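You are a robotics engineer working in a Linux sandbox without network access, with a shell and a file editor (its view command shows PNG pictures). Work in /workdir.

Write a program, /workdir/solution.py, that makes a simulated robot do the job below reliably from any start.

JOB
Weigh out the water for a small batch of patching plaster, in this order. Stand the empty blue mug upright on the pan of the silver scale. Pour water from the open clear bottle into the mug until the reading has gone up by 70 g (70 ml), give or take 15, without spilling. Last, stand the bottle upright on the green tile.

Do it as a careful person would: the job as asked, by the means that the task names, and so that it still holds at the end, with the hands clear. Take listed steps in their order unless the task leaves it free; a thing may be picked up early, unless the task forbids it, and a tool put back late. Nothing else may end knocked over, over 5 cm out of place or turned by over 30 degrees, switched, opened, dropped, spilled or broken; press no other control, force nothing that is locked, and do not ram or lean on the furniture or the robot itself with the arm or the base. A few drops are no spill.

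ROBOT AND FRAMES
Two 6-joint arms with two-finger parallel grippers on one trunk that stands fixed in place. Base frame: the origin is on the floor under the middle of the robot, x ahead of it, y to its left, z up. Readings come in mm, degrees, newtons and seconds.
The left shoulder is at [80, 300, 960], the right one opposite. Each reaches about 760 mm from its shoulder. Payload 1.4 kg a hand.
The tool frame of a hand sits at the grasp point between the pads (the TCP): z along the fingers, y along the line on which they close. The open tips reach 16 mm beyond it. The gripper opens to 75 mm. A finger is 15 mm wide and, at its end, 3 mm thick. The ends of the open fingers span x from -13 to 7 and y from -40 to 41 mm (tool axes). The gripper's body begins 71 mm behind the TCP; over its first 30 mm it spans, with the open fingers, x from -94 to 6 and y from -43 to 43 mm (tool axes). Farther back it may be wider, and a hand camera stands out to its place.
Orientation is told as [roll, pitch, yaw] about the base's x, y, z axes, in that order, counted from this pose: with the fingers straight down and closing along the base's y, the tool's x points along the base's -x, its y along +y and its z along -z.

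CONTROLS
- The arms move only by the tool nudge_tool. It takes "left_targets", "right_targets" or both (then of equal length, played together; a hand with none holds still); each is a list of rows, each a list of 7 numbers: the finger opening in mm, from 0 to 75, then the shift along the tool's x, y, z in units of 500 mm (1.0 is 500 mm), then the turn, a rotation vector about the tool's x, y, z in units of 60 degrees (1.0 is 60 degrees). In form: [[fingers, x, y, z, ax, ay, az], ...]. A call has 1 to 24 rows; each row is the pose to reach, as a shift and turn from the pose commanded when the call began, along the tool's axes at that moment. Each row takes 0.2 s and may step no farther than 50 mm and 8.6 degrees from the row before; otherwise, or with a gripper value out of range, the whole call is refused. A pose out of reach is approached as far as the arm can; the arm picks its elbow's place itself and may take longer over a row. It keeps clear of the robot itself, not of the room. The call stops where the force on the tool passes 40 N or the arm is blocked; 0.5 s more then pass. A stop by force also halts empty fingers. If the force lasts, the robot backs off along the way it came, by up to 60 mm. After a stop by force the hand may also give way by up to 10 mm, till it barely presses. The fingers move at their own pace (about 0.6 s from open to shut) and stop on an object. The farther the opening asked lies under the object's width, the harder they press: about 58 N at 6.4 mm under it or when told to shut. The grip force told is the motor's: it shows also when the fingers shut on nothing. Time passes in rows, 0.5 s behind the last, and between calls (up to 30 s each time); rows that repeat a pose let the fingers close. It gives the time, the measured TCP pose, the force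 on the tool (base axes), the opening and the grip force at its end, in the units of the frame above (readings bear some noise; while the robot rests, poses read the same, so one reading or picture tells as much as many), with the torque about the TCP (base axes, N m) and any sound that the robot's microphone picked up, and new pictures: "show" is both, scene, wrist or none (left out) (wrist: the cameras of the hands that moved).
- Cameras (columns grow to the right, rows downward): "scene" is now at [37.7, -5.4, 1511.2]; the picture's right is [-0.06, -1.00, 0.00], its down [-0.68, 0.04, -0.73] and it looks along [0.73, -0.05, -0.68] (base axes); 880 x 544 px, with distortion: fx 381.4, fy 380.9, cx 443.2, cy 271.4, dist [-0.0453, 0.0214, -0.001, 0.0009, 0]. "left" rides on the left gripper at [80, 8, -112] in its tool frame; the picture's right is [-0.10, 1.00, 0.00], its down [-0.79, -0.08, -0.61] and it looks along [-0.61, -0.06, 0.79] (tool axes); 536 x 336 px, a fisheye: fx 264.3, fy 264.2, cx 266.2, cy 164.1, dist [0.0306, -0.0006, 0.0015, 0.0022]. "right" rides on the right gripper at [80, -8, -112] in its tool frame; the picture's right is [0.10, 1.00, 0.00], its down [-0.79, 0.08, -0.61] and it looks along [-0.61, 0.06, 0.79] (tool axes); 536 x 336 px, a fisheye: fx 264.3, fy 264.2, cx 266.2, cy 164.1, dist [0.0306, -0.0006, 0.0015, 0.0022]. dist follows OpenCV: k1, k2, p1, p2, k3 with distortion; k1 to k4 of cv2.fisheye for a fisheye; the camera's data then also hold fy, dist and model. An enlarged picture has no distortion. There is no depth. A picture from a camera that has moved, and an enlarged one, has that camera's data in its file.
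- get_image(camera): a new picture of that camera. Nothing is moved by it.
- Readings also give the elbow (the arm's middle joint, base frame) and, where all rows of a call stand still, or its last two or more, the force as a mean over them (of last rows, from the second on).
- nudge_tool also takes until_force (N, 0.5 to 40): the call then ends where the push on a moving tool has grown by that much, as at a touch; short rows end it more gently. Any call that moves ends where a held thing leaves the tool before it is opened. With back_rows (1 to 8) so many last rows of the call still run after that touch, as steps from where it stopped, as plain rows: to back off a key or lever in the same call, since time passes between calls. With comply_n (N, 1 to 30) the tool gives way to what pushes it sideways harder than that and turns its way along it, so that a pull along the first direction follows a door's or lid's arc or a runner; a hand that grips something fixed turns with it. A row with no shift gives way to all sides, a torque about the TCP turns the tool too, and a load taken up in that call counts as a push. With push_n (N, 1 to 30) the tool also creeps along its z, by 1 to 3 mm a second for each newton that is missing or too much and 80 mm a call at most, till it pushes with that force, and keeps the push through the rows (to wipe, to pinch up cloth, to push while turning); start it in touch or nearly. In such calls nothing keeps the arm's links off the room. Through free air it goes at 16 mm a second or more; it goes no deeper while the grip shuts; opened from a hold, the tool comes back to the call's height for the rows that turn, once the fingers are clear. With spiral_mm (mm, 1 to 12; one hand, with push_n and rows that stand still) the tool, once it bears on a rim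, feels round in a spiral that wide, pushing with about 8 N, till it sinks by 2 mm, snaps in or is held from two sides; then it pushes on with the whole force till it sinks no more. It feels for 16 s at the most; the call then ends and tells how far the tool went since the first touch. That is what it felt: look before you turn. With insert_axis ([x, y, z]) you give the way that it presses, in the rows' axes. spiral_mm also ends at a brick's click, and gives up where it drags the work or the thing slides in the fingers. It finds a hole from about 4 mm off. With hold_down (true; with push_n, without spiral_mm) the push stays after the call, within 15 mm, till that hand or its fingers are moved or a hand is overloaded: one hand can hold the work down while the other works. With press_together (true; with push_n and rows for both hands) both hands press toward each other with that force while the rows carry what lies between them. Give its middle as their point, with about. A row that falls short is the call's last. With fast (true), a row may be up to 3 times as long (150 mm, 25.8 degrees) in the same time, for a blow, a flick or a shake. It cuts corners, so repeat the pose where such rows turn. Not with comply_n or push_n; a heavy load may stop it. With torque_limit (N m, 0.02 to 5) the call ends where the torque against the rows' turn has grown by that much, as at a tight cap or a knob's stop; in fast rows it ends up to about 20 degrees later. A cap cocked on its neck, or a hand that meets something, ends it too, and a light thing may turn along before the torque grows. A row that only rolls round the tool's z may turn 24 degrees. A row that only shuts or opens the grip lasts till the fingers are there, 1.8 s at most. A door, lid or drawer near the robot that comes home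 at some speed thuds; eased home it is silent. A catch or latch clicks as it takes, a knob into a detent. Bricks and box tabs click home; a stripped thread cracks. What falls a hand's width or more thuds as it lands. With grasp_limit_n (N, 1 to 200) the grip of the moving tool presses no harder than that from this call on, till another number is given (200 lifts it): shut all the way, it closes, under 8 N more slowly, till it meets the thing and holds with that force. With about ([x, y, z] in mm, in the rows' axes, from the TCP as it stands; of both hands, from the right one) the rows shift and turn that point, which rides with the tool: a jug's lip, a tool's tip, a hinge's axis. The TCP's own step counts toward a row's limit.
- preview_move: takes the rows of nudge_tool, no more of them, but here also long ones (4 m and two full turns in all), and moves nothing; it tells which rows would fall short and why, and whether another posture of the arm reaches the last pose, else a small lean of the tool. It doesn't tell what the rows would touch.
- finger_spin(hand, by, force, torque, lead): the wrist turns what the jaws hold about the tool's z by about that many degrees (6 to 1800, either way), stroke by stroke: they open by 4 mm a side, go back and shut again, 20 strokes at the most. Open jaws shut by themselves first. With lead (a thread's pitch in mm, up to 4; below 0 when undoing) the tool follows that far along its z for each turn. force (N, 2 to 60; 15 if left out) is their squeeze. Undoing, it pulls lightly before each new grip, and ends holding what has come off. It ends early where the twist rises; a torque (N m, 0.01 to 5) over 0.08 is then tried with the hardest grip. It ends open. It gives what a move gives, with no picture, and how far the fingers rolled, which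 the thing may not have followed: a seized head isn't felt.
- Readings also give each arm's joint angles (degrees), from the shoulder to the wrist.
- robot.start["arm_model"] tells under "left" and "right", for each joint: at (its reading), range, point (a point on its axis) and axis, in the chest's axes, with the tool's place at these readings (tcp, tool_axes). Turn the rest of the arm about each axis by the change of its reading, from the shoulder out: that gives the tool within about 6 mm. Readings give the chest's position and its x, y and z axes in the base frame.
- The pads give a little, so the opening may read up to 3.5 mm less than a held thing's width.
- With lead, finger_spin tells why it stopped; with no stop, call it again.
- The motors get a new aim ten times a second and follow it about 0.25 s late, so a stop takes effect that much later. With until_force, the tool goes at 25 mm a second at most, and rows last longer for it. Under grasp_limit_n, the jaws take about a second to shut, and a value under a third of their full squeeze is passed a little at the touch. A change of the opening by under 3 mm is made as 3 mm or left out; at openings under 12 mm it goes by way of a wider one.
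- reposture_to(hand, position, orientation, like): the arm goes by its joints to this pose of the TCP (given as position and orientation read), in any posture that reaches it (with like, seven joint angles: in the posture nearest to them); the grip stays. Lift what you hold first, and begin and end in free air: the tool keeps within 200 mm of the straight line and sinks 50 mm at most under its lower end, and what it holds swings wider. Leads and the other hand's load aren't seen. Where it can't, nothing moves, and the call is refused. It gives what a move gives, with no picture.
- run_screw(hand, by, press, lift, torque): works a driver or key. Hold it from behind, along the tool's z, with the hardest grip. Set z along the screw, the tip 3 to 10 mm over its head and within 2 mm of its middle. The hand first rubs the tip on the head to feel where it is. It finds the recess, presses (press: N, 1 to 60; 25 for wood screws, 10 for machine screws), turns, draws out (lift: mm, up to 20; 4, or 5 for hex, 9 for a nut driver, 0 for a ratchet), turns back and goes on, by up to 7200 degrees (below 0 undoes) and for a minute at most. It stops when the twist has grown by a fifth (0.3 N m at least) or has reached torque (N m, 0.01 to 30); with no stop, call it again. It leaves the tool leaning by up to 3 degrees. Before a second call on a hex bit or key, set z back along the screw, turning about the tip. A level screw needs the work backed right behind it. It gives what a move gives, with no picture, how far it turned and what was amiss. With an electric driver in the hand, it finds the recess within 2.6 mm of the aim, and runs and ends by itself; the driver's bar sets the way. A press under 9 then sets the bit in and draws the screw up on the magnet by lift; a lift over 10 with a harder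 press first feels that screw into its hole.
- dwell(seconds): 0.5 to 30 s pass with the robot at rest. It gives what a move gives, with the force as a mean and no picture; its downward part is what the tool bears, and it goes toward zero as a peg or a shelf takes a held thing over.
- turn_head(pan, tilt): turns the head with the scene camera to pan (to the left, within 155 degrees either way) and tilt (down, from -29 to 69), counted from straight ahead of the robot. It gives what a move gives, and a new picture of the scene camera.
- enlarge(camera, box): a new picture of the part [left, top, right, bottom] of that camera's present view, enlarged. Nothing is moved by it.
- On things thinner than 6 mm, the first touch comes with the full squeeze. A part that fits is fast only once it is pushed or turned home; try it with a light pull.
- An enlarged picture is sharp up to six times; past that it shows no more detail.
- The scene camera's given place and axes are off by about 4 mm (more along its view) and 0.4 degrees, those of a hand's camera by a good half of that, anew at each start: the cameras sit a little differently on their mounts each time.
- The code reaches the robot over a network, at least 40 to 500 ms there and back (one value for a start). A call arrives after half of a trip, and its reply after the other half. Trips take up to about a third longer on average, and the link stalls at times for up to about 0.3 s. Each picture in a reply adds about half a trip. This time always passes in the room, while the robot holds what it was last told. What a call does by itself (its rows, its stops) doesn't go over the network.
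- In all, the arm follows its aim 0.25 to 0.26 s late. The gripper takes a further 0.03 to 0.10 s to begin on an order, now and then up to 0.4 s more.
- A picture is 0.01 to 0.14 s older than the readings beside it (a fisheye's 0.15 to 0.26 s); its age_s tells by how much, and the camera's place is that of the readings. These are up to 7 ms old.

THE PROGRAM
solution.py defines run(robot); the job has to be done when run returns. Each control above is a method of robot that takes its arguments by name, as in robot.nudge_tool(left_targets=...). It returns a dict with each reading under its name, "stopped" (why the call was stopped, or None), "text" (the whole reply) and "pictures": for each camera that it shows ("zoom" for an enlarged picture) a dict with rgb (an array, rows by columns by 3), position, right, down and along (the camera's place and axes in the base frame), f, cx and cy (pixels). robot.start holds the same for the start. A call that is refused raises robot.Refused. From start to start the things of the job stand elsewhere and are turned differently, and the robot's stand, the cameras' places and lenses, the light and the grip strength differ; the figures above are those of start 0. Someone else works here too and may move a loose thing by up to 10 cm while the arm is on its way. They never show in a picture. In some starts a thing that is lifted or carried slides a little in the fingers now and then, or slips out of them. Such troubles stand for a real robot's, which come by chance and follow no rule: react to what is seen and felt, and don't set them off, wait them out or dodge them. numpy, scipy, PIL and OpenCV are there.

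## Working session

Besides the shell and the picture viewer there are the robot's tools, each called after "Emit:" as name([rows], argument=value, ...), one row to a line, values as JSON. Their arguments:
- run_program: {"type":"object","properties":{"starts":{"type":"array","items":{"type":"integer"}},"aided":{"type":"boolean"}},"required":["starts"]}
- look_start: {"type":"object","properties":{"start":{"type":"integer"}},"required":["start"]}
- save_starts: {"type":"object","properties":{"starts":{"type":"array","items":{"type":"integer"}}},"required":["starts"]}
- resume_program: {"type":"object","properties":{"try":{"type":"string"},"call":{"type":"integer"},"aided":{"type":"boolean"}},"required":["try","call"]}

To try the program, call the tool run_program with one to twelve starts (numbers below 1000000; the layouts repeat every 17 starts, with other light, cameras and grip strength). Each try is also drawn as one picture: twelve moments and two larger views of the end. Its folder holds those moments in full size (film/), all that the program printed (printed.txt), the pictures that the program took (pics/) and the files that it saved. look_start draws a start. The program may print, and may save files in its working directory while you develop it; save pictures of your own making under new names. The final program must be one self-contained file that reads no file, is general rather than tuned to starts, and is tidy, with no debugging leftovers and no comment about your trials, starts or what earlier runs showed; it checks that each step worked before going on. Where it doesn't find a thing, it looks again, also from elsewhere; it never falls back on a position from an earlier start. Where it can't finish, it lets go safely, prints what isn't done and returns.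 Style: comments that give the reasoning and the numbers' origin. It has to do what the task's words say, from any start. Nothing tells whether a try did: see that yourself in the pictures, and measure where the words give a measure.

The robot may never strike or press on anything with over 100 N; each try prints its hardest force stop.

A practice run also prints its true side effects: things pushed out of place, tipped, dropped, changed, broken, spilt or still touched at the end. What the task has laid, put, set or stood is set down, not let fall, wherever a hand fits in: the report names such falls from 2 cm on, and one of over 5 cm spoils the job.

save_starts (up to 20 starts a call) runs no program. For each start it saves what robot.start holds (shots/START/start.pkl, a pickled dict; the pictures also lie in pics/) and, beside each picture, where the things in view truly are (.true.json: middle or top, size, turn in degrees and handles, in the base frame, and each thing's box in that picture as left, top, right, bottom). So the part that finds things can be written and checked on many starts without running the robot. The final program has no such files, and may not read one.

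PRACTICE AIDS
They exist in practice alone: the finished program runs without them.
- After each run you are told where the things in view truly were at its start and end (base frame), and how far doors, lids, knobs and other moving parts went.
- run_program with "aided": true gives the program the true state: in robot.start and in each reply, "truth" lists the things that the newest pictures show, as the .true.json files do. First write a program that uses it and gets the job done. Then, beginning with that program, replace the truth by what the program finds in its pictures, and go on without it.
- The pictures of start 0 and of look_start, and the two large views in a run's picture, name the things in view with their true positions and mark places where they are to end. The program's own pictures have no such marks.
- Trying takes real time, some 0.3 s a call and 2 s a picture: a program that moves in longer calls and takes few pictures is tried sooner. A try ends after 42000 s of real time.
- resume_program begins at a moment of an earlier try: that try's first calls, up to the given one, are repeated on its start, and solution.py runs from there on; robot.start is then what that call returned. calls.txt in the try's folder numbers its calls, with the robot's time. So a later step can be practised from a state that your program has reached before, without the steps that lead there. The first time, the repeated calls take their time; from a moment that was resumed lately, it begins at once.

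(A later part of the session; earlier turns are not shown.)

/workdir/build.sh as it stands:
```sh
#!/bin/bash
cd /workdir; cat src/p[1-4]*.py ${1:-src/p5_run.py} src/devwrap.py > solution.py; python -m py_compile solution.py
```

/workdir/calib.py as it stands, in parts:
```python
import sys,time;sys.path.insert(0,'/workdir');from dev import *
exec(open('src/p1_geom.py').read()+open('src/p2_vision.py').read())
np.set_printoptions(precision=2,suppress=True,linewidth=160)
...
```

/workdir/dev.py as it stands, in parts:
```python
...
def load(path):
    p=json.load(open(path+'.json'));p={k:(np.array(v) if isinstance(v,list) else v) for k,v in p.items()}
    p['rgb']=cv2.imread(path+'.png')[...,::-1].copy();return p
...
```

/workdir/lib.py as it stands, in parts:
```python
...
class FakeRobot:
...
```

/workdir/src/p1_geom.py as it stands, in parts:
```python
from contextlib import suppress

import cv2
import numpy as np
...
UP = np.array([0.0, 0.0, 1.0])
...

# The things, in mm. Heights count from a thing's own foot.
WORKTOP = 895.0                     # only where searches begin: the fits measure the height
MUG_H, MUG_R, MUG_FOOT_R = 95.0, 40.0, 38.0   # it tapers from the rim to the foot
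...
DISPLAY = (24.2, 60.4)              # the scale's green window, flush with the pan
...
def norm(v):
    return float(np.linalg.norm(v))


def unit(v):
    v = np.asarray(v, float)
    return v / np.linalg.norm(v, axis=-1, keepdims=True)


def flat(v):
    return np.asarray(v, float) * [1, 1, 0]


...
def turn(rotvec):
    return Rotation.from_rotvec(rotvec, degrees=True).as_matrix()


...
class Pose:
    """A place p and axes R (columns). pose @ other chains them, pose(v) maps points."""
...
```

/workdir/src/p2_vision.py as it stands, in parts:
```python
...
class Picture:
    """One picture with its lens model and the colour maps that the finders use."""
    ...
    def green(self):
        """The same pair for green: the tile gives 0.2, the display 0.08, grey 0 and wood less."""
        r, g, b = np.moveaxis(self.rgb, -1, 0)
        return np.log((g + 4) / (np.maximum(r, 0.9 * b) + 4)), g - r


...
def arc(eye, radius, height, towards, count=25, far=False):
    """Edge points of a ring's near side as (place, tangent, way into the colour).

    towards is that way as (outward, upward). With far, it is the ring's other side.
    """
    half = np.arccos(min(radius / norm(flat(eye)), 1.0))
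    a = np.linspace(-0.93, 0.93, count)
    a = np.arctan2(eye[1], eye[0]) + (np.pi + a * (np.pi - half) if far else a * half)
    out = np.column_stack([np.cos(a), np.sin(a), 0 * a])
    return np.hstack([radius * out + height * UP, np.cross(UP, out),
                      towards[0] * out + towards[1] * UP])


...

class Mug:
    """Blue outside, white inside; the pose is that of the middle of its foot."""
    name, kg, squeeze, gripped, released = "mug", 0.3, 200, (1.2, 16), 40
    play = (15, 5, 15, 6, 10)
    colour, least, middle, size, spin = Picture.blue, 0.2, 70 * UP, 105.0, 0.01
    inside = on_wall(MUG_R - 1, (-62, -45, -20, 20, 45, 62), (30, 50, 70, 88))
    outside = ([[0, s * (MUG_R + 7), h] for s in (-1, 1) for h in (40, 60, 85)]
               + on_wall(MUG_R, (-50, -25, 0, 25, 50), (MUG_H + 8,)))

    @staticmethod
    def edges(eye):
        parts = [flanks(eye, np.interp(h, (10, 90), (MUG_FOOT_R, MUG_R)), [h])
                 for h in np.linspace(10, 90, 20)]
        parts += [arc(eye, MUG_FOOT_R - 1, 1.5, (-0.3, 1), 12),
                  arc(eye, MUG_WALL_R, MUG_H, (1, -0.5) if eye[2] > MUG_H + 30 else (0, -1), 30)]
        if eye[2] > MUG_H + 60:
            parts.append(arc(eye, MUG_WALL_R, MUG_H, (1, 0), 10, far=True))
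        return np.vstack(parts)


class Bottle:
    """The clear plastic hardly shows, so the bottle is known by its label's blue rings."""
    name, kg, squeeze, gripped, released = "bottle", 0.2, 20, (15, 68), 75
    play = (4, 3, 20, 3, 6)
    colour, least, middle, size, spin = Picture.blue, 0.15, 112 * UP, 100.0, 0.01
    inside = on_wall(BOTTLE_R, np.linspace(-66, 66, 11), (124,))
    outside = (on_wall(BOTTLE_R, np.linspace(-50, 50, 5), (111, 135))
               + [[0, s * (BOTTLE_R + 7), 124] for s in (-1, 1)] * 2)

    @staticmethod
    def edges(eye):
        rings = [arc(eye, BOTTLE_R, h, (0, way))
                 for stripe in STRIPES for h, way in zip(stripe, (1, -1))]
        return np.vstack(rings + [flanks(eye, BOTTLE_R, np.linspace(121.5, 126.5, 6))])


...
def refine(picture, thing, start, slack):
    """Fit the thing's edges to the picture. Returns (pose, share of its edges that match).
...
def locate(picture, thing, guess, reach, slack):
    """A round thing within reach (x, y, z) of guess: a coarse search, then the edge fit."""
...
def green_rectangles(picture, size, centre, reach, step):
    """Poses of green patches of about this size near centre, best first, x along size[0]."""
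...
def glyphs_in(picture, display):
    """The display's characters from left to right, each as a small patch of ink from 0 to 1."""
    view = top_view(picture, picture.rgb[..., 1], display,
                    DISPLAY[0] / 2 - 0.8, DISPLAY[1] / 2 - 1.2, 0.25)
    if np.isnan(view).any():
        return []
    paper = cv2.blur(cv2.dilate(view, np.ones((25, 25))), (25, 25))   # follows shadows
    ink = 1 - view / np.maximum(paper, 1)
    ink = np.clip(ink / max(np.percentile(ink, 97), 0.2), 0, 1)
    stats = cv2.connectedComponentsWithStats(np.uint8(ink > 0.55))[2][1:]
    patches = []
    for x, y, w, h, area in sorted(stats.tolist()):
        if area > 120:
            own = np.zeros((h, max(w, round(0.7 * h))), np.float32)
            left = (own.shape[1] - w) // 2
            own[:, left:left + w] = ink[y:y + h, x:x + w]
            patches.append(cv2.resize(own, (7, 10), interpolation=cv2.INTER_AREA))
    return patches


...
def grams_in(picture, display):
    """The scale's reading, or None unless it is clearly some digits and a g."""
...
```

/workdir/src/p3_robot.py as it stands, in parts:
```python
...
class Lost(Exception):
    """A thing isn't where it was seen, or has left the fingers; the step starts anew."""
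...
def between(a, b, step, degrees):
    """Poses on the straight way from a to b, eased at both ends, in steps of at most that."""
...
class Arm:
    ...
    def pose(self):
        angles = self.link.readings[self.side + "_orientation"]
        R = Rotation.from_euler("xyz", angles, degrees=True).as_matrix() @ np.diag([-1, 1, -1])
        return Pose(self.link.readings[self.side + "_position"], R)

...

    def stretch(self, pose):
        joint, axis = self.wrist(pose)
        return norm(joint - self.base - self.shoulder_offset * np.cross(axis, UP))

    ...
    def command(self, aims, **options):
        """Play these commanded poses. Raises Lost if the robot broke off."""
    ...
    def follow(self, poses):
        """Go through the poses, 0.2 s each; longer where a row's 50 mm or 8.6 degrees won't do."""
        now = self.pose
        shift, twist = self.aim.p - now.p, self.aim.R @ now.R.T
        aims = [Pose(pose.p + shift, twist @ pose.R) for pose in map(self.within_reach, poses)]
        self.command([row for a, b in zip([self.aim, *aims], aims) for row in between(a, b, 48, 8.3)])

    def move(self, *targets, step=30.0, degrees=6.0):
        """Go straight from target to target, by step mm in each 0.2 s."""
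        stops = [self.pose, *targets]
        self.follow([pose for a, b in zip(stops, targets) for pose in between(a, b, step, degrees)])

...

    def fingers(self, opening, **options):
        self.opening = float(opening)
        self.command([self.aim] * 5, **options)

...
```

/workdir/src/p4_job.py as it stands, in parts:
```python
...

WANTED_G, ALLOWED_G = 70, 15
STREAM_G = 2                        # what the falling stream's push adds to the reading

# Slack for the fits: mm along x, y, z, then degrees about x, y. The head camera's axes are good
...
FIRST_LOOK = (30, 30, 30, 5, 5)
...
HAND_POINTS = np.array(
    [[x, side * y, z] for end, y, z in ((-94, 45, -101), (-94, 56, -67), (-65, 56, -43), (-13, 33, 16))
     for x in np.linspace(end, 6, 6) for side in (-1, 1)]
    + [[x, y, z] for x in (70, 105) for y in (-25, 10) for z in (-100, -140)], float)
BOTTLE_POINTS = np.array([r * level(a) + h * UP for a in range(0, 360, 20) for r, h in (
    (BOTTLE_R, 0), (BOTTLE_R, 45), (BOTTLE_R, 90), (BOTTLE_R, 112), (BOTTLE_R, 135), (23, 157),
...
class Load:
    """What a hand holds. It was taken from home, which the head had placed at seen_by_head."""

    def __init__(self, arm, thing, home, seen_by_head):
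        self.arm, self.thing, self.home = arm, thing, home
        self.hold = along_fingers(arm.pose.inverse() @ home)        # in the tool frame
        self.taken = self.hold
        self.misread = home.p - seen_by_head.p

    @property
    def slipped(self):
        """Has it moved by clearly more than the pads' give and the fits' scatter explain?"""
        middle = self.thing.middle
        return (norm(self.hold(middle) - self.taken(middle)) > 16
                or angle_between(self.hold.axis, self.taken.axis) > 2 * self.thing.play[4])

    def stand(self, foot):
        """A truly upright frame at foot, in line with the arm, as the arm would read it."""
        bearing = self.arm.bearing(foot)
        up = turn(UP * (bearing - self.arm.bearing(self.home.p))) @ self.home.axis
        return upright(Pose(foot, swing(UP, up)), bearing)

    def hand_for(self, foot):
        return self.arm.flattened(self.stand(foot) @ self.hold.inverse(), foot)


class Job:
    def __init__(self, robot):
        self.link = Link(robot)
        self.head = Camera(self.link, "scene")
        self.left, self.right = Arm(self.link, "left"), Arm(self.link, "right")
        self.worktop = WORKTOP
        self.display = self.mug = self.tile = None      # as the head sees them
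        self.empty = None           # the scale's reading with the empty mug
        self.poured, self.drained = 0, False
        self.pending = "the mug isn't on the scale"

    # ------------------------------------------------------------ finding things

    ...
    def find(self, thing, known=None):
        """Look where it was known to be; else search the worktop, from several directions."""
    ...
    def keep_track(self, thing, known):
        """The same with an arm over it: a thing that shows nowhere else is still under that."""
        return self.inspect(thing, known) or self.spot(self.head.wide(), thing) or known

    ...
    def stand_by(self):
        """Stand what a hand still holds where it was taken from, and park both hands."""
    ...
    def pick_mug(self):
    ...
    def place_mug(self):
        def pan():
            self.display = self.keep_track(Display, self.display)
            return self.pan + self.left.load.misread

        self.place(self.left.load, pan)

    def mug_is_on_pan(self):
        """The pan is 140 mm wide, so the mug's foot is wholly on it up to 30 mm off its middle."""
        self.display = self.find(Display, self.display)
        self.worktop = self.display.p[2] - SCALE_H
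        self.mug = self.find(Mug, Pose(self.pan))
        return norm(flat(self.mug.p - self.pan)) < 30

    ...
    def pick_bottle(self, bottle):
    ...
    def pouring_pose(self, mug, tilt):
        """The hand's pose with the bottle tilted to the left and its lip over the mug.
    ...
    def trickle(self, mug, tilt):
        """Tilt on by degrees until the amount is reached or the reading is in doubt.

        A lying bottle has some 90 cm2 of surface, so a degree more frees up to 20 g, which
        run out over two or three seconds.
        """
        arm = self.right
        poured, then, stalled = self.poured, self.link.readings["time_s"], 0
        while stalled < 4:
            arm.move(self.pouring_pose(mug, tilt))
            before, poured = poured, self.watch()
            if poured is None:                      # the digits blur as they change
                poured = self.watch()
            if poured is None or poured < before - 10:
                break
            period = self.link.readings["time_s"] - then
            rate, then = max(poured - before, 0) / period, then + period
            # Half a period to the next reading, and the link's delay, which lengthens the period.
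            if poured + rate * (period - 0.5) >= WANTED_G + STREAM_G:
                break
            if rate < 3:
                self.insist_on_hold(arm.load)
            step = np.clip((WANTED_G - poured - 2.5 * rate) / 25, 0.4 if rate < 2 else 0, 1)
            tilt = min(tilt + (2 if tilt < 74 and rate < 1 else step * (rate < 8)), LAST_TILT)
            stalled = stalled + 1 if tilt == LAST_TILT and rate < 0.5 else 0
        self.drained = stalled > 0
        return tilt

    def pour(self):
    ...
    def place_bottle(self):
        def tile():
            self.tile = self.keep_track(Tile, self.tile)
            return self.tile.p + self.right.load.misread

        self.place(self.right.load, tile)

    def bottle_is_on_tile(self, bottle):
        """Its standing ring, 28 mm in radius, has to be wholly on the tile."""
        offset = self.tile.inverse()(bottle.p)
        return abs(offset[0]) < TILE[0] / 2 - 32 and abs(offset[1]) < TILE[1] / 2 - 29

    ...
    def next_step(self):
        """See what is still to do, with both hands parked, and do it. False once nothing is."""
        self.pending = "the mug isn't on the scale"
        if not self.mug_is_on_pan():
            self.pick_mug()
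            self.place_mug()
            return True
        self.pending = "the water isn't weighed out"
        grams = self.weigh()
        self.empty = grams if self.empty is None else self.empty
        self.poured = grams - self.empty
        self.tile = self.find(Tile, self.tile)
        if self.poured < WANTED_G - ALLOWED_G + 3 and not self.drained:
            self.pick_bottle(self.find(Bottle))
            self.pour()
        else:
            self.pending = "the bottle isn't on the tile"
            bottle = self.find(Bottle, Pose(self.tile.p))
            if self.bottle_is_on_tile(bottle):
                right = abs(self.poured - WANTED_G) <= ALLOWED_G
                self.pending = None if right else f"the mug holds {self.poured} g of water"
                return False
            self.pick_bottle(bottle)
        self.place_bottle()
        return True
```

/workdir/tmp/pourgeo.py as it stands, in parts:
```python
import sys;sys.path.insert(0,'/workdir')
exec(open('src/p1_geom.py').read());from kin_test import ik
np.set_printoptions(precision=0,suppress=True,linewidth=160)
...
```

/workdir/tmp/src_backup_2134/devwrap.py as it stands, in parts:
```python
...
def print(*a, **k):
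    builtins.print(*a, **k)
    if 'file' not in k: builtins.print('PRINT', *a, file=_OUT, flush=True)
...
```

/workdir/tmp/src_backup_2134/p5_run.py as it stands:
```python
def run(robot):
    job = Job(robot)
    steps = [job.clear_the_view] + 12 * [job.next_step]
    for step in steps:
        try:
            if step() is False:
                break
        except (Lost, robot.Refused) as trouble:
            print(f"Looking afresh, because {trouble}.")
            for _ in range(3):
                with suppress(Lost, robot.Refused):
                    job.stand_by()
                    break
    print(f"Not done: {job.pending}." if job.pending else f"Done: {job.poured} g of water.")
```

```bash
cd /workdir && python - <<'EOF'
def edit(p,*pairs):
    s=open(p).read()
    for a,b in pairs:
        assert s.count(a)==1,(p,a,s.count(a))
        s=s.replace(a,b)
    open(p,'w').write(s)

edit('src/p1_geom.py',
('from contextlib import suppress\n\nimport cv2','''"""Weigh out 70 g of water: mug on the scale, pour from the bottle, bottle on the tile.

The head's camera finds the things and reads the scale. The arms' readings are off by degrees,
so each hand homes in with its own camera, and uses it to see how its load lies in the fingers.
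The left hand carries the mug, the right one the bottle. The job is a loop that looks at what
is still to do; whatever gets moved or slips is put down, looked for and taken anew.

Lengths are in mm and angles in degrees.
"""
import cv2'''),
('''# The things, in mm. Heights count from a thing's own foot.
''','''# The things' dimensions. Heights count from a thing's own foot.
'''))

edit('src/p2_vision.py',
('''class Mug:
    """Blue outside, white inside; the pose is that of the middle of its foot."""
    name, kg, squeeze, gripped, released = "mug", 0.3, 200, (1.2, 16), 40
    play = (15, 5, 15, 6, 10)
    colour, least, middle, size, spin = Picture.blue, 0.2, 70 * UP, 105.0, 0.01
''','''# What each kind of thing tells the finders:
#   colour, least     its colour map, and the least purity that still counts as that colour
#   middle, size      the point to look at, in its own frame, and the radius to enlarge round it
#   spin              a fit's slack about its z: next to none where that turn doesn't show
#   edges(eye)        the edges of its colour, as seen from eye
#   inside, outside   points that must and mustn't be blue, for the coarse search
# and, if it is carried, the hands:
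#   kg, squeeze       its weight, and the grip's limit in N
#   gripped           the range of openings at which it is in the fingers
#   released          the opening that lets it go
#   play              how it can shift between the pads: mm along x, y, z, degrees about x, y

class Mug:
    """Blue outside, white inside; the pose is that of the middle of its foot."""
    name = "mug"
    colour, least, middle, size, spin = Picture.blue, 0.2, 70 * UP, 105.0, 0.01
    kg, squeeze = 0.3, 200              # stoneware, held by its wall: it needs the full grip
    gripped, released, play = (1.2, 16), 40, (15, 5, 15, 6, 10)
'''),
('''    name, kg, squeeze, gripped, released = "bottle", 0.2, 20, (15, 68), 75
    play = (4, 3, 20, 3, 6)
    colour, least, middle, size, spin = Picture.blue, 0.15, 112 * UP, 100.0, 0.01
''','''    name = "bottle"
    colour, least, middle, size, spin = Picture.blue, 0.15, 112 * UP, 100.0, 0.01
    kg, squeeze = 0.2, 20               # thin plastic, partly filled: a third of the full grip
    gripped, released, play = (15, 68), 75, (4, 3, 20, 3, 6)    # from its neck to its body
'''),
('''        """The same pair for green: the tile gives 0.2, the display 0.08, grey 0 and wood less."""''',
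 '''        """The same pair for green: the tile gives 0.2, the display 0.08, grey 0, wood less."""'''),
('''    """Edge points of a ring's near side as (place, tangent, way into the colour).

    towards is that way as (outward, upward). With far, it is the ring's other side.
''','''    """Edge points of a ring's near side as (place, tangent, way into the colour).

    towards is that way as (outward, upward). With far, they are those of its far side.
'''),
('''        if area > 120:
''','''        if area > 120:                  # 7.5 mm2: half of what the digit 1 covers
'''),
)

edit('src/p3_robot.py',
('''        """Go through the poses, 0.2 s each; longer where a row's 50 mm or 8.6 degrees won't do."""''',
 '''        """Go through the poses, a row each; more where a row's 50 mm or 8.6 degrees won't do."""'''),
('''        self.command([row for a, b in zip([self.aim, *aims], aims) for row in between(a, b, 48, 8.3)])
''','''        legs = zip([self.aim, *aims], aims)
        self.command([row for a, b in legs for row in between(a, b, 48, 8.3)])
'''),
('''    def stretch(self, pose):
''','''    def stretch(self, pose):
        """How far the wrist would be from the shoulder with the hand at pose."""
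'''),
('''    def fingers(self, opening, **options):
''','''    def fingers(self, opening, **options):
        """Five rows at rest give the jaws the second that they need."""
'''),
)

edit('src/p4_job.py',
('''WANTED_G, ALLOWED_G = 70, 15
''','''WANTED_G, ALLOWED_G = 70, 15
ROUNDS = 14                         # the job takes three; the rest are for fresh attempts
'''),
('''    [[x, side * y, z] for end, y, z in ((-94, 45, -101), (-94, 56, -67), (-65, 56, -43), (-13, 33, 16))
     for x in np.linspace(end, 6, 6) for side in (-1, 1)]
''','''    [[x, side * y, z]
     for end, y, z in ((-94, 45, -101), (-94, 56, -67), (-65, 56, -43), (-13, 33, 16))
     for x in np.linspace(end, 6, 6) for side in (-1, 1)]
'''),
('''    """What a hand holds. It was taken from home, which the head had placed at seen_by_head."""
''','''    """What a hand holds. It was taken from home, which the head had placed at seen_by_head.

    Their difference, misread, turns other places that the head sees into the arm's readings.
    """
'''),
('''        self.pending = "the mug isn't on the scale"

    # ---''','''        self.pending, self.over = "the mug isn't on the scale", False

    # ---'''),
('''            self.display = self.keep_track(Display, self.display)
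            return self.pan + self.left.load.misread
''','''            self.display = self.keep_track(Display, self.display)
            # The right hand can pour up to 725 mm from its shoulder; near that, every mm helps.
            way = flat(self.right.base - self.pan)
            return self.pan + np.clip(norm(way) - 690, 0, 12) * unit(way) + self.left.load.misread
'''),
('''            arm.move(self.pouring_pose(mug, tilt))
            before''','''            target = self.pouring_pose(mug, tilt)
            arm.move(target)
            if norm(flat(arm.pose.p - target.p)) > MUG_R / 2:
                raise Lost("the bottle's lip isn't over the mug")
            before'''),
('''        """See what is still to do, with both hands parked, and do it. False once nothing is."""
        self.pending = "the mug isn't on the scale"
        if not self.mug_is_on_pan():
            self.pick_mug()
            self.place_mug()
            return True
        self.pending = "the water isn't weighed out"
''','''        """See what is still to do, with both hands empty and parked, and do it."""
        self.stand_by()
        self.pending = "the mug isn't on the scale"
        if not self.mug_is_on_pan():
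            self.pick_mug()
            self.place_mug()
            return
        self.pending = "the water isn't weighed out"
'''),
('''        if self.poured < WANTED_G - ALLOWED_G + 3 and not self.drained:
            self.pick_bottle(self.find(Bottle))
            self.pour()
        else:
            self.pending = "the bottle isn't on the tile"
            bottle = self.find(Bottle, Pose(self.tile.p))
            if self.bottle_is_on_tile(bottle):
                right = abs(self.poured - WANTED_G) <= ALLOWED_G
                self.pending = None if right else f"the mug holds {self.poured} g of water"
                return False
            self.pick_bottle(bottle)
        self.place_bottle()
        return True
''','''        wanting = self.poured < WANTED_G - ALLOWED_G + 3 and not self.drained
        if not wanting:
            self.pending = "the bottle isn't on the tile"
        bottle = self.find(Bottle, Pose(self.tile.p))
        if self.bottle_is_on_tile(bottle) and not wanting:
            right = abs(self.poured - WANTED_G) <= ALLOWED_G
            self.pending = None if right else f"the mug holds {self.poured} g of water"
            self.over = True
            return
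        self.pick_bottle(bottle)
        if wanting:
            self.pour()
        self.place_bottle()
'''),
)
open('src/p5_run.py','w').write('''
def run(robot):
    job = Job(robot)
    for step in [job.clear_the_view] + ROUNDS * [job.next_step] + 3 * [job.stand_by]:
        try:
            step()
        except (Lost, robot.Refused) as trouble:
            print(f"Looking afresh, because {trouble}.")
        if job.over:
            break
    print(f"Not done: {job.pending}." if job.pending else f"Done: {job.poured} g of water.")
''')
EOF
cat src/p[1-5]*.py > tmp/final.py; awk 'length>100{print FILENAME": "FNR": "length}' tmp/final.py; python -m pyflakes tmp/final.py 2>&1 | head; python -m pycodestyle --max-line-length=100 tmp/final.py 2>&1 | head; sed -n '/^class Job/,$p' tmp/final.py | sed -n '75,420p'
```

```text
python3.13: No module named pyflakes
python3.13: No module named pycodestyle
        before = None
        for _ in range(8):
            grams = grams_in(self.head.zoom(self.display.p, Display.size), self.display)
            if None not in (grams, before) and abs(grams - before) <= 1:
                return grams
            before = grams
            self.link.call("dwell", seconds=0.7)
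        raise Lost("the scale shows no steady reading")

    # ------------------------------------------------------------ taking and setting down

    def approach(self, arm, thing, pose, azimuth, stations):
        """Go through the stations (hand pose in the thing's frame, tolerance), looking at each."""
        for station, tolerance in stations:
            for _ in range(4):
                arm.settle(upright(pose, azimuth) @ station, 0.8 * tolerance)
                pose, _ = self.look(arm, thing, pose)
                if arm.near(upright(pose, azimuth) @ station, tolerance, tolerance):
                    break
            else:
                if not arm.near(upright(pose, azimuth) @ station, 2 * tolerance, 2 * tolerance):
                    raise Lost(f"the {arm.side} hand can't get to the {thing.name}")
        return pose

    def lift(self, load):
        arm = load.arm
        arm.fingers(0, grasp_limit_n=load.thing.squeeze)
        if not self.grips(load):
            raise Lost(f"the fingers missed the {load.thing.name}")
        arm.load = load
        arm.bear(load.thing.kg)
        arm.move(arm.pose + 30 * UP, step=10)
        self.insist_on_hold(load)

    @staticmethod
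    def grips(load):
        narrowest, widest = load.thing.gripped
        return narrowest < load.arm.width < widest

    def check_hold(self, load):
        """See how the load lies in the fingers now, for it may have slid; gives its pose."""
        hand, thing = load.arm.pose, load.thing
        if not self.grips(load):
            raise Lost(f"the {thing.name} has left the fingers")
        guess = hand @ load.hold
        picture = load.arm.camera.zoom(guess(thing.middle), 0.75 * thing.size)
        pose, share = refine(picture, thing, guess, thing.play)
        if share < 0.55:
            # Things slide downward, the bottle as far as to its neck.
            slid = locate(load.arm.camera.wide(), thing, guess - 36 * UP, (30, 30, 60), thing.play)
            if slid[1] > share + 0.15:
                pose, share = slid
        if share > GOOD_FIT:
            load.hold = along_fingers(hand.inverse() @ pose)
        return hand @ load.hold

    def insist_on_hold(self, load):
        self.check_hold(load)
        if load.slipped:
            raise Lost(f"the {load.thing.name} has slid in the fingers")

    def place(self, load, whither):
        """Stand the load on the point that whither() gives, as the arm reads it, and let go.

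        It travels level, 30 mm over that point or at its present height: 18 mm for the
        scale's edge would be the least, and a short fall does least harm if it slips.
        """
        arm, gap = load.arm, 18
        for _ in range(4):
            target, foot = whither(), self.check_hold(load).p
            if norm(flat(foot - target)) < 15:
                break
            height = max(foot[2], target[2] + 30) * UP
            arm.move(load.hand_for(flat(foot) + height), load.hand_for(flat(target) + height),
                     step=20)
        for _ in range(3):
            arm.settle(load.hand_for(target + gap * UP), 2.5)
            error = self.check_hold(load).p - (target + gap * UP)
            if norm(error) < 5:
                break
        self.set_down(load, gap + error[2])
        self.withdraw(arm)

    @staticmethod
    def set_down(load, gap):
        """Lower the load by about gap, until the hand no longer follows, and let go of it.

        Friction hides so light a touch in the force, but the soft wrist shows it in the height.
        """
        arm = load.arm
        expected, short = arm.pose.p[2] - gap, 0
        for _ in range(int(gap / 4) + 14):
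            before = arm.pose.p[2]
            arm.command([arm.aim - 2 * UP, arm.aim - 4 * UP])
            short = short + 1 if before - arm.pose.p[2] < 1.6 else 0
            if short >= (2 if arm.pose.p[2] < expected + 8 else 5):
                break
        arm.bear(-0.7 * load.thing.kg)
        arm.fingers(load.thing.released)
        arm.load = None

    def withdraw(self, arm):
        """Take the empty hand away from what it was at, and park it."""
        if arm.near(arm.parked(), 30, 10):
            return
        back = -level(arm.bearing(arm.pose.p))
        # The left hand has a finger inside the mug, the right one has both round the bottle.
        clear = arm.pose + (50 * UP if arm is self.left else 55 * back + 25 * UP)
        arm.move(clear, step=12)
        rise = max(self.worktop + 200 - clear.p[2], 0)
        room = np.clip(norm(flat(clear.p - arm.base)) - 300, 0, 110)
        arm.move(clear + rise * UP + room * back, arm.parked())

    def stand_by(self):
        """Stand what a hand still holds where it was taken from, and park both hands."""
        for arm, opening in ((self.left, Mug.released), (self.right, Bottle.released)):
            if arm.load and self.grips(arm.load):
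                home = arm.load.home.p
                self.place(arm.load, lambda: home)
            elif arm.opening == 0:
                arm.fingers(opening)
            arm.load = None
            self.withdraw(arm)

    def clear_the_view(self):
        """The hands may start lower than the worktop's things, so they rise before they swing."""
        for arm in (self.left, self.right):
            now = arm.pose
            raised = Pose([*now.p[:2], max(now.p[2], self.worktop + 130)],
                          turn(-20 * level(arm.bearing(now.p) + 90)) @ now.R)
            arm.move(raised, arm.parked(), step=40, degrees=7.5)

    # ------------------------------------------------------------ the mug

    @staticmethod
    def pinch(dip, side):
        """The hand's pose on the mug's left (1) or right (-1) wall, one finger inside.

        The mug is wider than the jaws open. A flat finger can't go deep: it would meet the rim.
        """
        tip_depth = min(28.0, 42 * np.tan(np.radians(dip)))
        axes = hand_axes(0, dip)
        return Pose([-2, side * (MUG_WALL_R - 1), MUG_H - tip_depth - (axes @ [7, 0, 16])[2]], axes)

    @staticmethod
    def side_without_handle(picture, mug):
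        frame = upright(mug, azimuth_of(mug.p - picture.eye))
        blue = np.float32(picture.blue()[0] > 0.15)
        left, right = (lookup(blue, picture.project(frame(
            [[0, side * y, z] for y in range(46, 78, 2) for z in range(25, 86, 4)]))).mean()
            for side in (1, -1))
        return -1 if left > right + 0.03 else 1

    def pick_mug(self):
        arm = self.left
        # The steepest hand that reaches both places, with 12 degrees to spare for sag and swing.
        for dip in range(40, 15, -5):
            if all(arm.stretch(upright(Pose(foot + 30 * UP), arm.bearing(foot))
                               @ self.pinch(dip + 12, 1)) < arm.LONGEST - 8
                   for foot in (self.mug.p, self.pan)):
                break
        lookout = (upright(self.mug, arm.bearing(self.mug.p))
                   @ Pose([-115, 0, MUG_H + 30], hand_axes(0, max(dip, 30))))
        arm.opening = 54.0
        arm.move(lookout + 60 * UP, lookout)
        mug, picture = self.look(arm, Mug, self.mug, first=True)
        pinch = self.pinch(dip, self.side_without_handle(picture, mug))
        mug = self.approach(arm, Mug, mug, arm.bearing(mug.p),
                            [(pinch + [-25, 0, 40], 4), (pinch, 2.5)])
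        self.lift(Load(arm, Mug, mug, self.mug))

    def place_mug(self):
        def pan():
            self.display = self.keep_track(Display, self.display)
            # The right hand can pour up to 725 mm from its shoulder; near that, every mm helps.
            way = flat(self.right.base - self.pan)
            return self.pan + np.clip(norm(way) - 690, 0, 12) * unit(way) + self.left.load.misread

        self.place(self.left.load, pan)

    def mug_is_on_pan(self):
        """The pan is 140 mm wide, so the mug's foot is wholly on it up to 30 mm off its middle."""
        self.display = self.find(Display, self.display)
        self.worktop = self.display.p[2] - SCALE_H
        self.mug = self.find(Mug, Pose(self.pan))
        return norm(flat(self.mug.p - self.pan)) < 30

    # ------------------------------------------------------------ the bottle

    def pick_bottle(self, bottle):
        arm = self.right
        grip = Pose([3, 0, BOTTLE_GRIP_HEIGHT], hand_axes(0, BOTTLE_DIP))
        azimuth = arm.bearing(bottle.p)
        back = np.clip(norm(flat(bottle.p - arm.base)) - 240, 70, 150)
        lookout = upright(bottle, azimuth) @ (grip + [-back, 0, 35])
        arm.opening = 75.0
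        arm.move(lookout + 50 * UP, lookout)
        seen, _ = self.look(arm, Bottle, bottle, first=True)
        seen = self.approach(arm, Bottle, seen, arm.bearing(seen.p),
                             [(grip + [-70, 0, 5], 3), (grip + [-35, 0, 0], 2.5), (grip, 3)])
        self.lift(Load(arm, DentedBottle, seen, bottle))

    def pouring_pose(self, mug, tilt):
        """The hand's pose with the bottle tilted to the left and its lip over the mug.

        The lip stays 12 mm short of the middle, since the stream falls ahead of it. It is as
        low as lets bottle and gripper pass 12 mm over the rim and the handle (88 mm round).
        """
        bottle = Pose(np.zeros(3), turn(-X * tilt))
        hand = bottle @ self.right.load.hold.inverse()
        lip = bottle(BOTTLE_H * UP + MOUTH_R * Y)
        shift = -np.interp(tilt, (0, DRY_TILT), (100, 12)) * Y - lip
        points = np.vstack([bottle(BOTTLE_POINTS), hand(HAND_POINTS)]) + shift
        outside = np.maximum(np.linalg.norm(flat(points), axis=1) - 88, 0)
        lowest = np.maximum(MUG_H + 12 - 2.5 * outside, 45)
        return (upright(mug, self.right.bearing(mug.p))
                @ (hand + shift + np.max(lowest - points[:, 2]) * UP))

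    def tilt_to(self, mug, tilt, extra=0.0):
        """Roll along the pouring path, 15 degrees a second; extra is added clearance."""
        now = angle_between((self.right.pose @ self.right.load.hold).axis, mug.axis)
        tilts = np.linspace(now, tilt, int(abs(tilt - now) / 3) + 2)[1:]
        start = self.right.pose.p - self.pouring_pose(mug, now).p
        self.right.follow([self.pouring_pose(mug, t) + (1 - s) * start + s * extra * UP
                           for t, s in zip(tilts, np.linspace(0, 1, len(tilts) + 1)[1:])])

    def watch(self):
        """Grams poured so far, from one picture that also shows that the mug has stayed put."""
        picture = self.head.zoom((self.display.p + self.mug(MUG_H * UP)) / 2, 95)
        mug, share = refine(picture, Mug, self.mug, STANDING)
        if share < 0.25 or norm(flat(mug.p - self.mug.p)) > 10:
            raise Lost("the mug isn't where it stood")
        grams = grams_in(picture, self.display)
        return None if grams is None else grams - self.empty

    def trickle(self, mug, tilt):
        """Tilt on by degrees until the amount is reached or the reading is in doubt.

        A lying bottle has some 90 cm2 of surface, so a degree more frees up to 20 g, which
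        run out over two or three seconds.
        """
        arm = self.right
        poured, then, stalled = self.poured, self.link.readings["time_s"], 0
        while stalled < 4:
            target = self.pouring_pose(mug, tilt)
            arm.move(target)
            if norm(flat(arm.pose.p - target.p)) > MUG_R / 2:
                raise Lost("the bottle's lip isn't over the mug")
            before, poured = poured, self.watch()
            if poured is None:                      # the digits blur as they change
                poured = self.watch()
            if poured is None or poured < before - 10:
                break
            period = self.link.readings["time_s"] - then
            rate, then = max(poured - before, 0) / period, then + period
            # Half a period to the next reading, and the link's delay, which lengthens the period.
            if poured + rate * (period - 0.5) >= WANTED_G + STREAM_G:
                break
            if rate < 3:
                self.insist_on_hold(arm.load)
            step = np.clip((WANTED_G - poured - 2.5 * rate) / 25, 0.4 if rate < 2 else 0, 1)
            tilt = min(tilt + (2 if tilt < 74 and rate < 1 else step * (rate < 8)), LAST_TILT)
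            stalled = stalled + 1 if tilt == LAST_TILT and rate < 0.5 else 0
        self.drained = stalled > 0
        return tilt

    def pour(self):
        arm, load = self.right, self.right.load
        self.display = self.keep_track(Display, self.display)
        self.mug = self.keep_track(Mug, self.mug)
        if norm(flat(self.mug.p - self.pan)) > 35:
            raise Lost("the mug is no longer on the pan")
        mug = load.stand(self.mug.p + load.misread)
        arm.move(arm.pose + 30 * UP, step=15)
        self.insist_on_hold(load)
        arm.move(self.pouring_pose(mug, 0) + 15 * UP, step=20)
        self.insist_on_hold(load)
        try:
            # From here on the hand's camera sees the mug, and so tells where the lip really is.
            self.tilt_to(mug, DRY_TILT, 15)
            mug, _ = self.look(arm, Mug, mug, first=True)
            self.insist_on_hold(load)
            arm.settle(self.pouring_pose(mug, DRY_TILT), 4)
            mug, _ = self.look(arm, Mug, mug)
            tilt = DRY_TILT
            for _ in range(5):
                tilt = self.trickle(mug, tilt)
                tilt = max(tilt - 8, DRY_TILT)
                self.tilt_to(mug, tilt, 6)
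                self.poured = self.weigh() - self.empty
                if self.poured > WANTED_G - 8 or self.poured < -10 or self.drained:
                    break
        finally:
            if self.grips(load):
                self.tilt_to(mug, DRY_TILT)         # the last drops still fall into the mug
                self.tilt_to(mug, 0, 15)

    def place_bottle(self):
        def tile():
            self.tile = self.keep_track(Tile, self.tile)
            return self.tile.p + self.right.load.misread

        self.place(self.right.load, tile)

    def bottle_is_on_tile(self, bottle):
        """Its standing ring, 28 mm in radius, has to be wholly on the tile."""
        offset = self.tile.inverse()(bottle.p)
        return abs(offset[0]) < TILE[0] / 2 - 32 and abs(offset[1]) < TILE[1] / 2 - 29

    # ------------------------------------------------------------ the whole

    def next_step(self):
        """See what is still to do, with both hands empty and parked, and do it."""
        self.stand_by()
        self.pending = "the mug isn't on the scale"
        if not self.mug_is_on_pan():
            self.pick_mug()
            self.place_mug()
            return
        self.pending = "the water isn't weighed out"
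        grams = self.weigh()
        self.empty = grams if self.empty is None else self.empty
        self.poured = grams - self.empty
        self.tile = self.find(Tile, self.tile)
        wanting = self.poured < WANTED_G - ALLOWED_G + 3 and not self.drained
        if not wanting:
            self.pending = "the bottle isn't on the tile"
        bottle = self.find(Bottle, Pose(self.tile.p))
        if self.bottle_is_on_tile(bottle) and not wanting:
            right = abs(self.poured - WANTED_G) <= ALLOWED_G
            self.pending = None if right else f"the mug holds {self.poured} g of water"
            self.over = True
            return
        self.pick_bottle(bottle)
        if wanting:
            self.pour()
        self.place_bottle()



def run(robot):
    job = Job(robot)
    for step in [job.clear_the_view] + ROUNDS * [job.next_step] + 3 * [job.stand_by]:
        try:
            step()
        except (Lost, robot.Refused) as trouble:
```

```bash
cd /workdir && python - <<'EOF'
def edit(p,*pairs):
    s=open(p).read()
    for a,b in pairs:
        assert s.count(a)==1,(p,a,s.count(a))
        s=s.replace(a,b)
    open(p,'w').write(s)
edit('src/p4_job.py',
('''            if norm(flat(arm.pose.p - target.p)) > MUG_R / 2:
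''','''            if norm(flat(arm.pose.p - target.p)) > MUG_R - 15:      # the wall, and half a stream
'''),
('''        self.place_bottle()

''','''        self.place_bottle()
'''))
EOF
tail -c 200 src/p4_job.py | cat -A | tail -3; ./build.sh; python - <<'EOF'
# fits must survive things that are out of view or behind the camera
import sys; sys.path.insert(0,'/workdir')
from lib import *
import warnings; warnings.simplefilter('error')
job=Job(FakeRobot(0)); rng=np.random.default_rng(1)
for cam in (job.head,job.left.camera):
    for th in (Mug,Bottle,DentedBottle,Tile,Display):
        for k in range(12):
            g=Pose(cam.last.eye+rng.normal(0,[30,300,900][k%3],3),turn(rng.normal(0,30,3)))
            refine(cam.last,th,g,FIRST_LOOK)
            if th in (Mug,Bottle) and k<4: locate(cam.last,th,g,(30,30,12),FIRST_LOOK)
            if th is Display: grams_in(cam.last,g); green_rectangles(cam.last,DISPLAY,g.p,[55,55],0.5)
print('ok')
EOF
```

```text
            self.pour()$
        self.place_bottle()$
$
okException ignored in: <_io.FileIO name='/workdir/shots/0/start.pkl' mode='rb' closefd=True>
Traceback (most recent call last):
  File "/workdir/lib.py", line 11, in __init__
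    s.start=pickle.load(open(f'/workdir/shots/{n}/start.pkl','rb'))
ResourceWarning: unclosed file <_io.BufferedReader name='/workdir/shots/0/start.pkl'>
```

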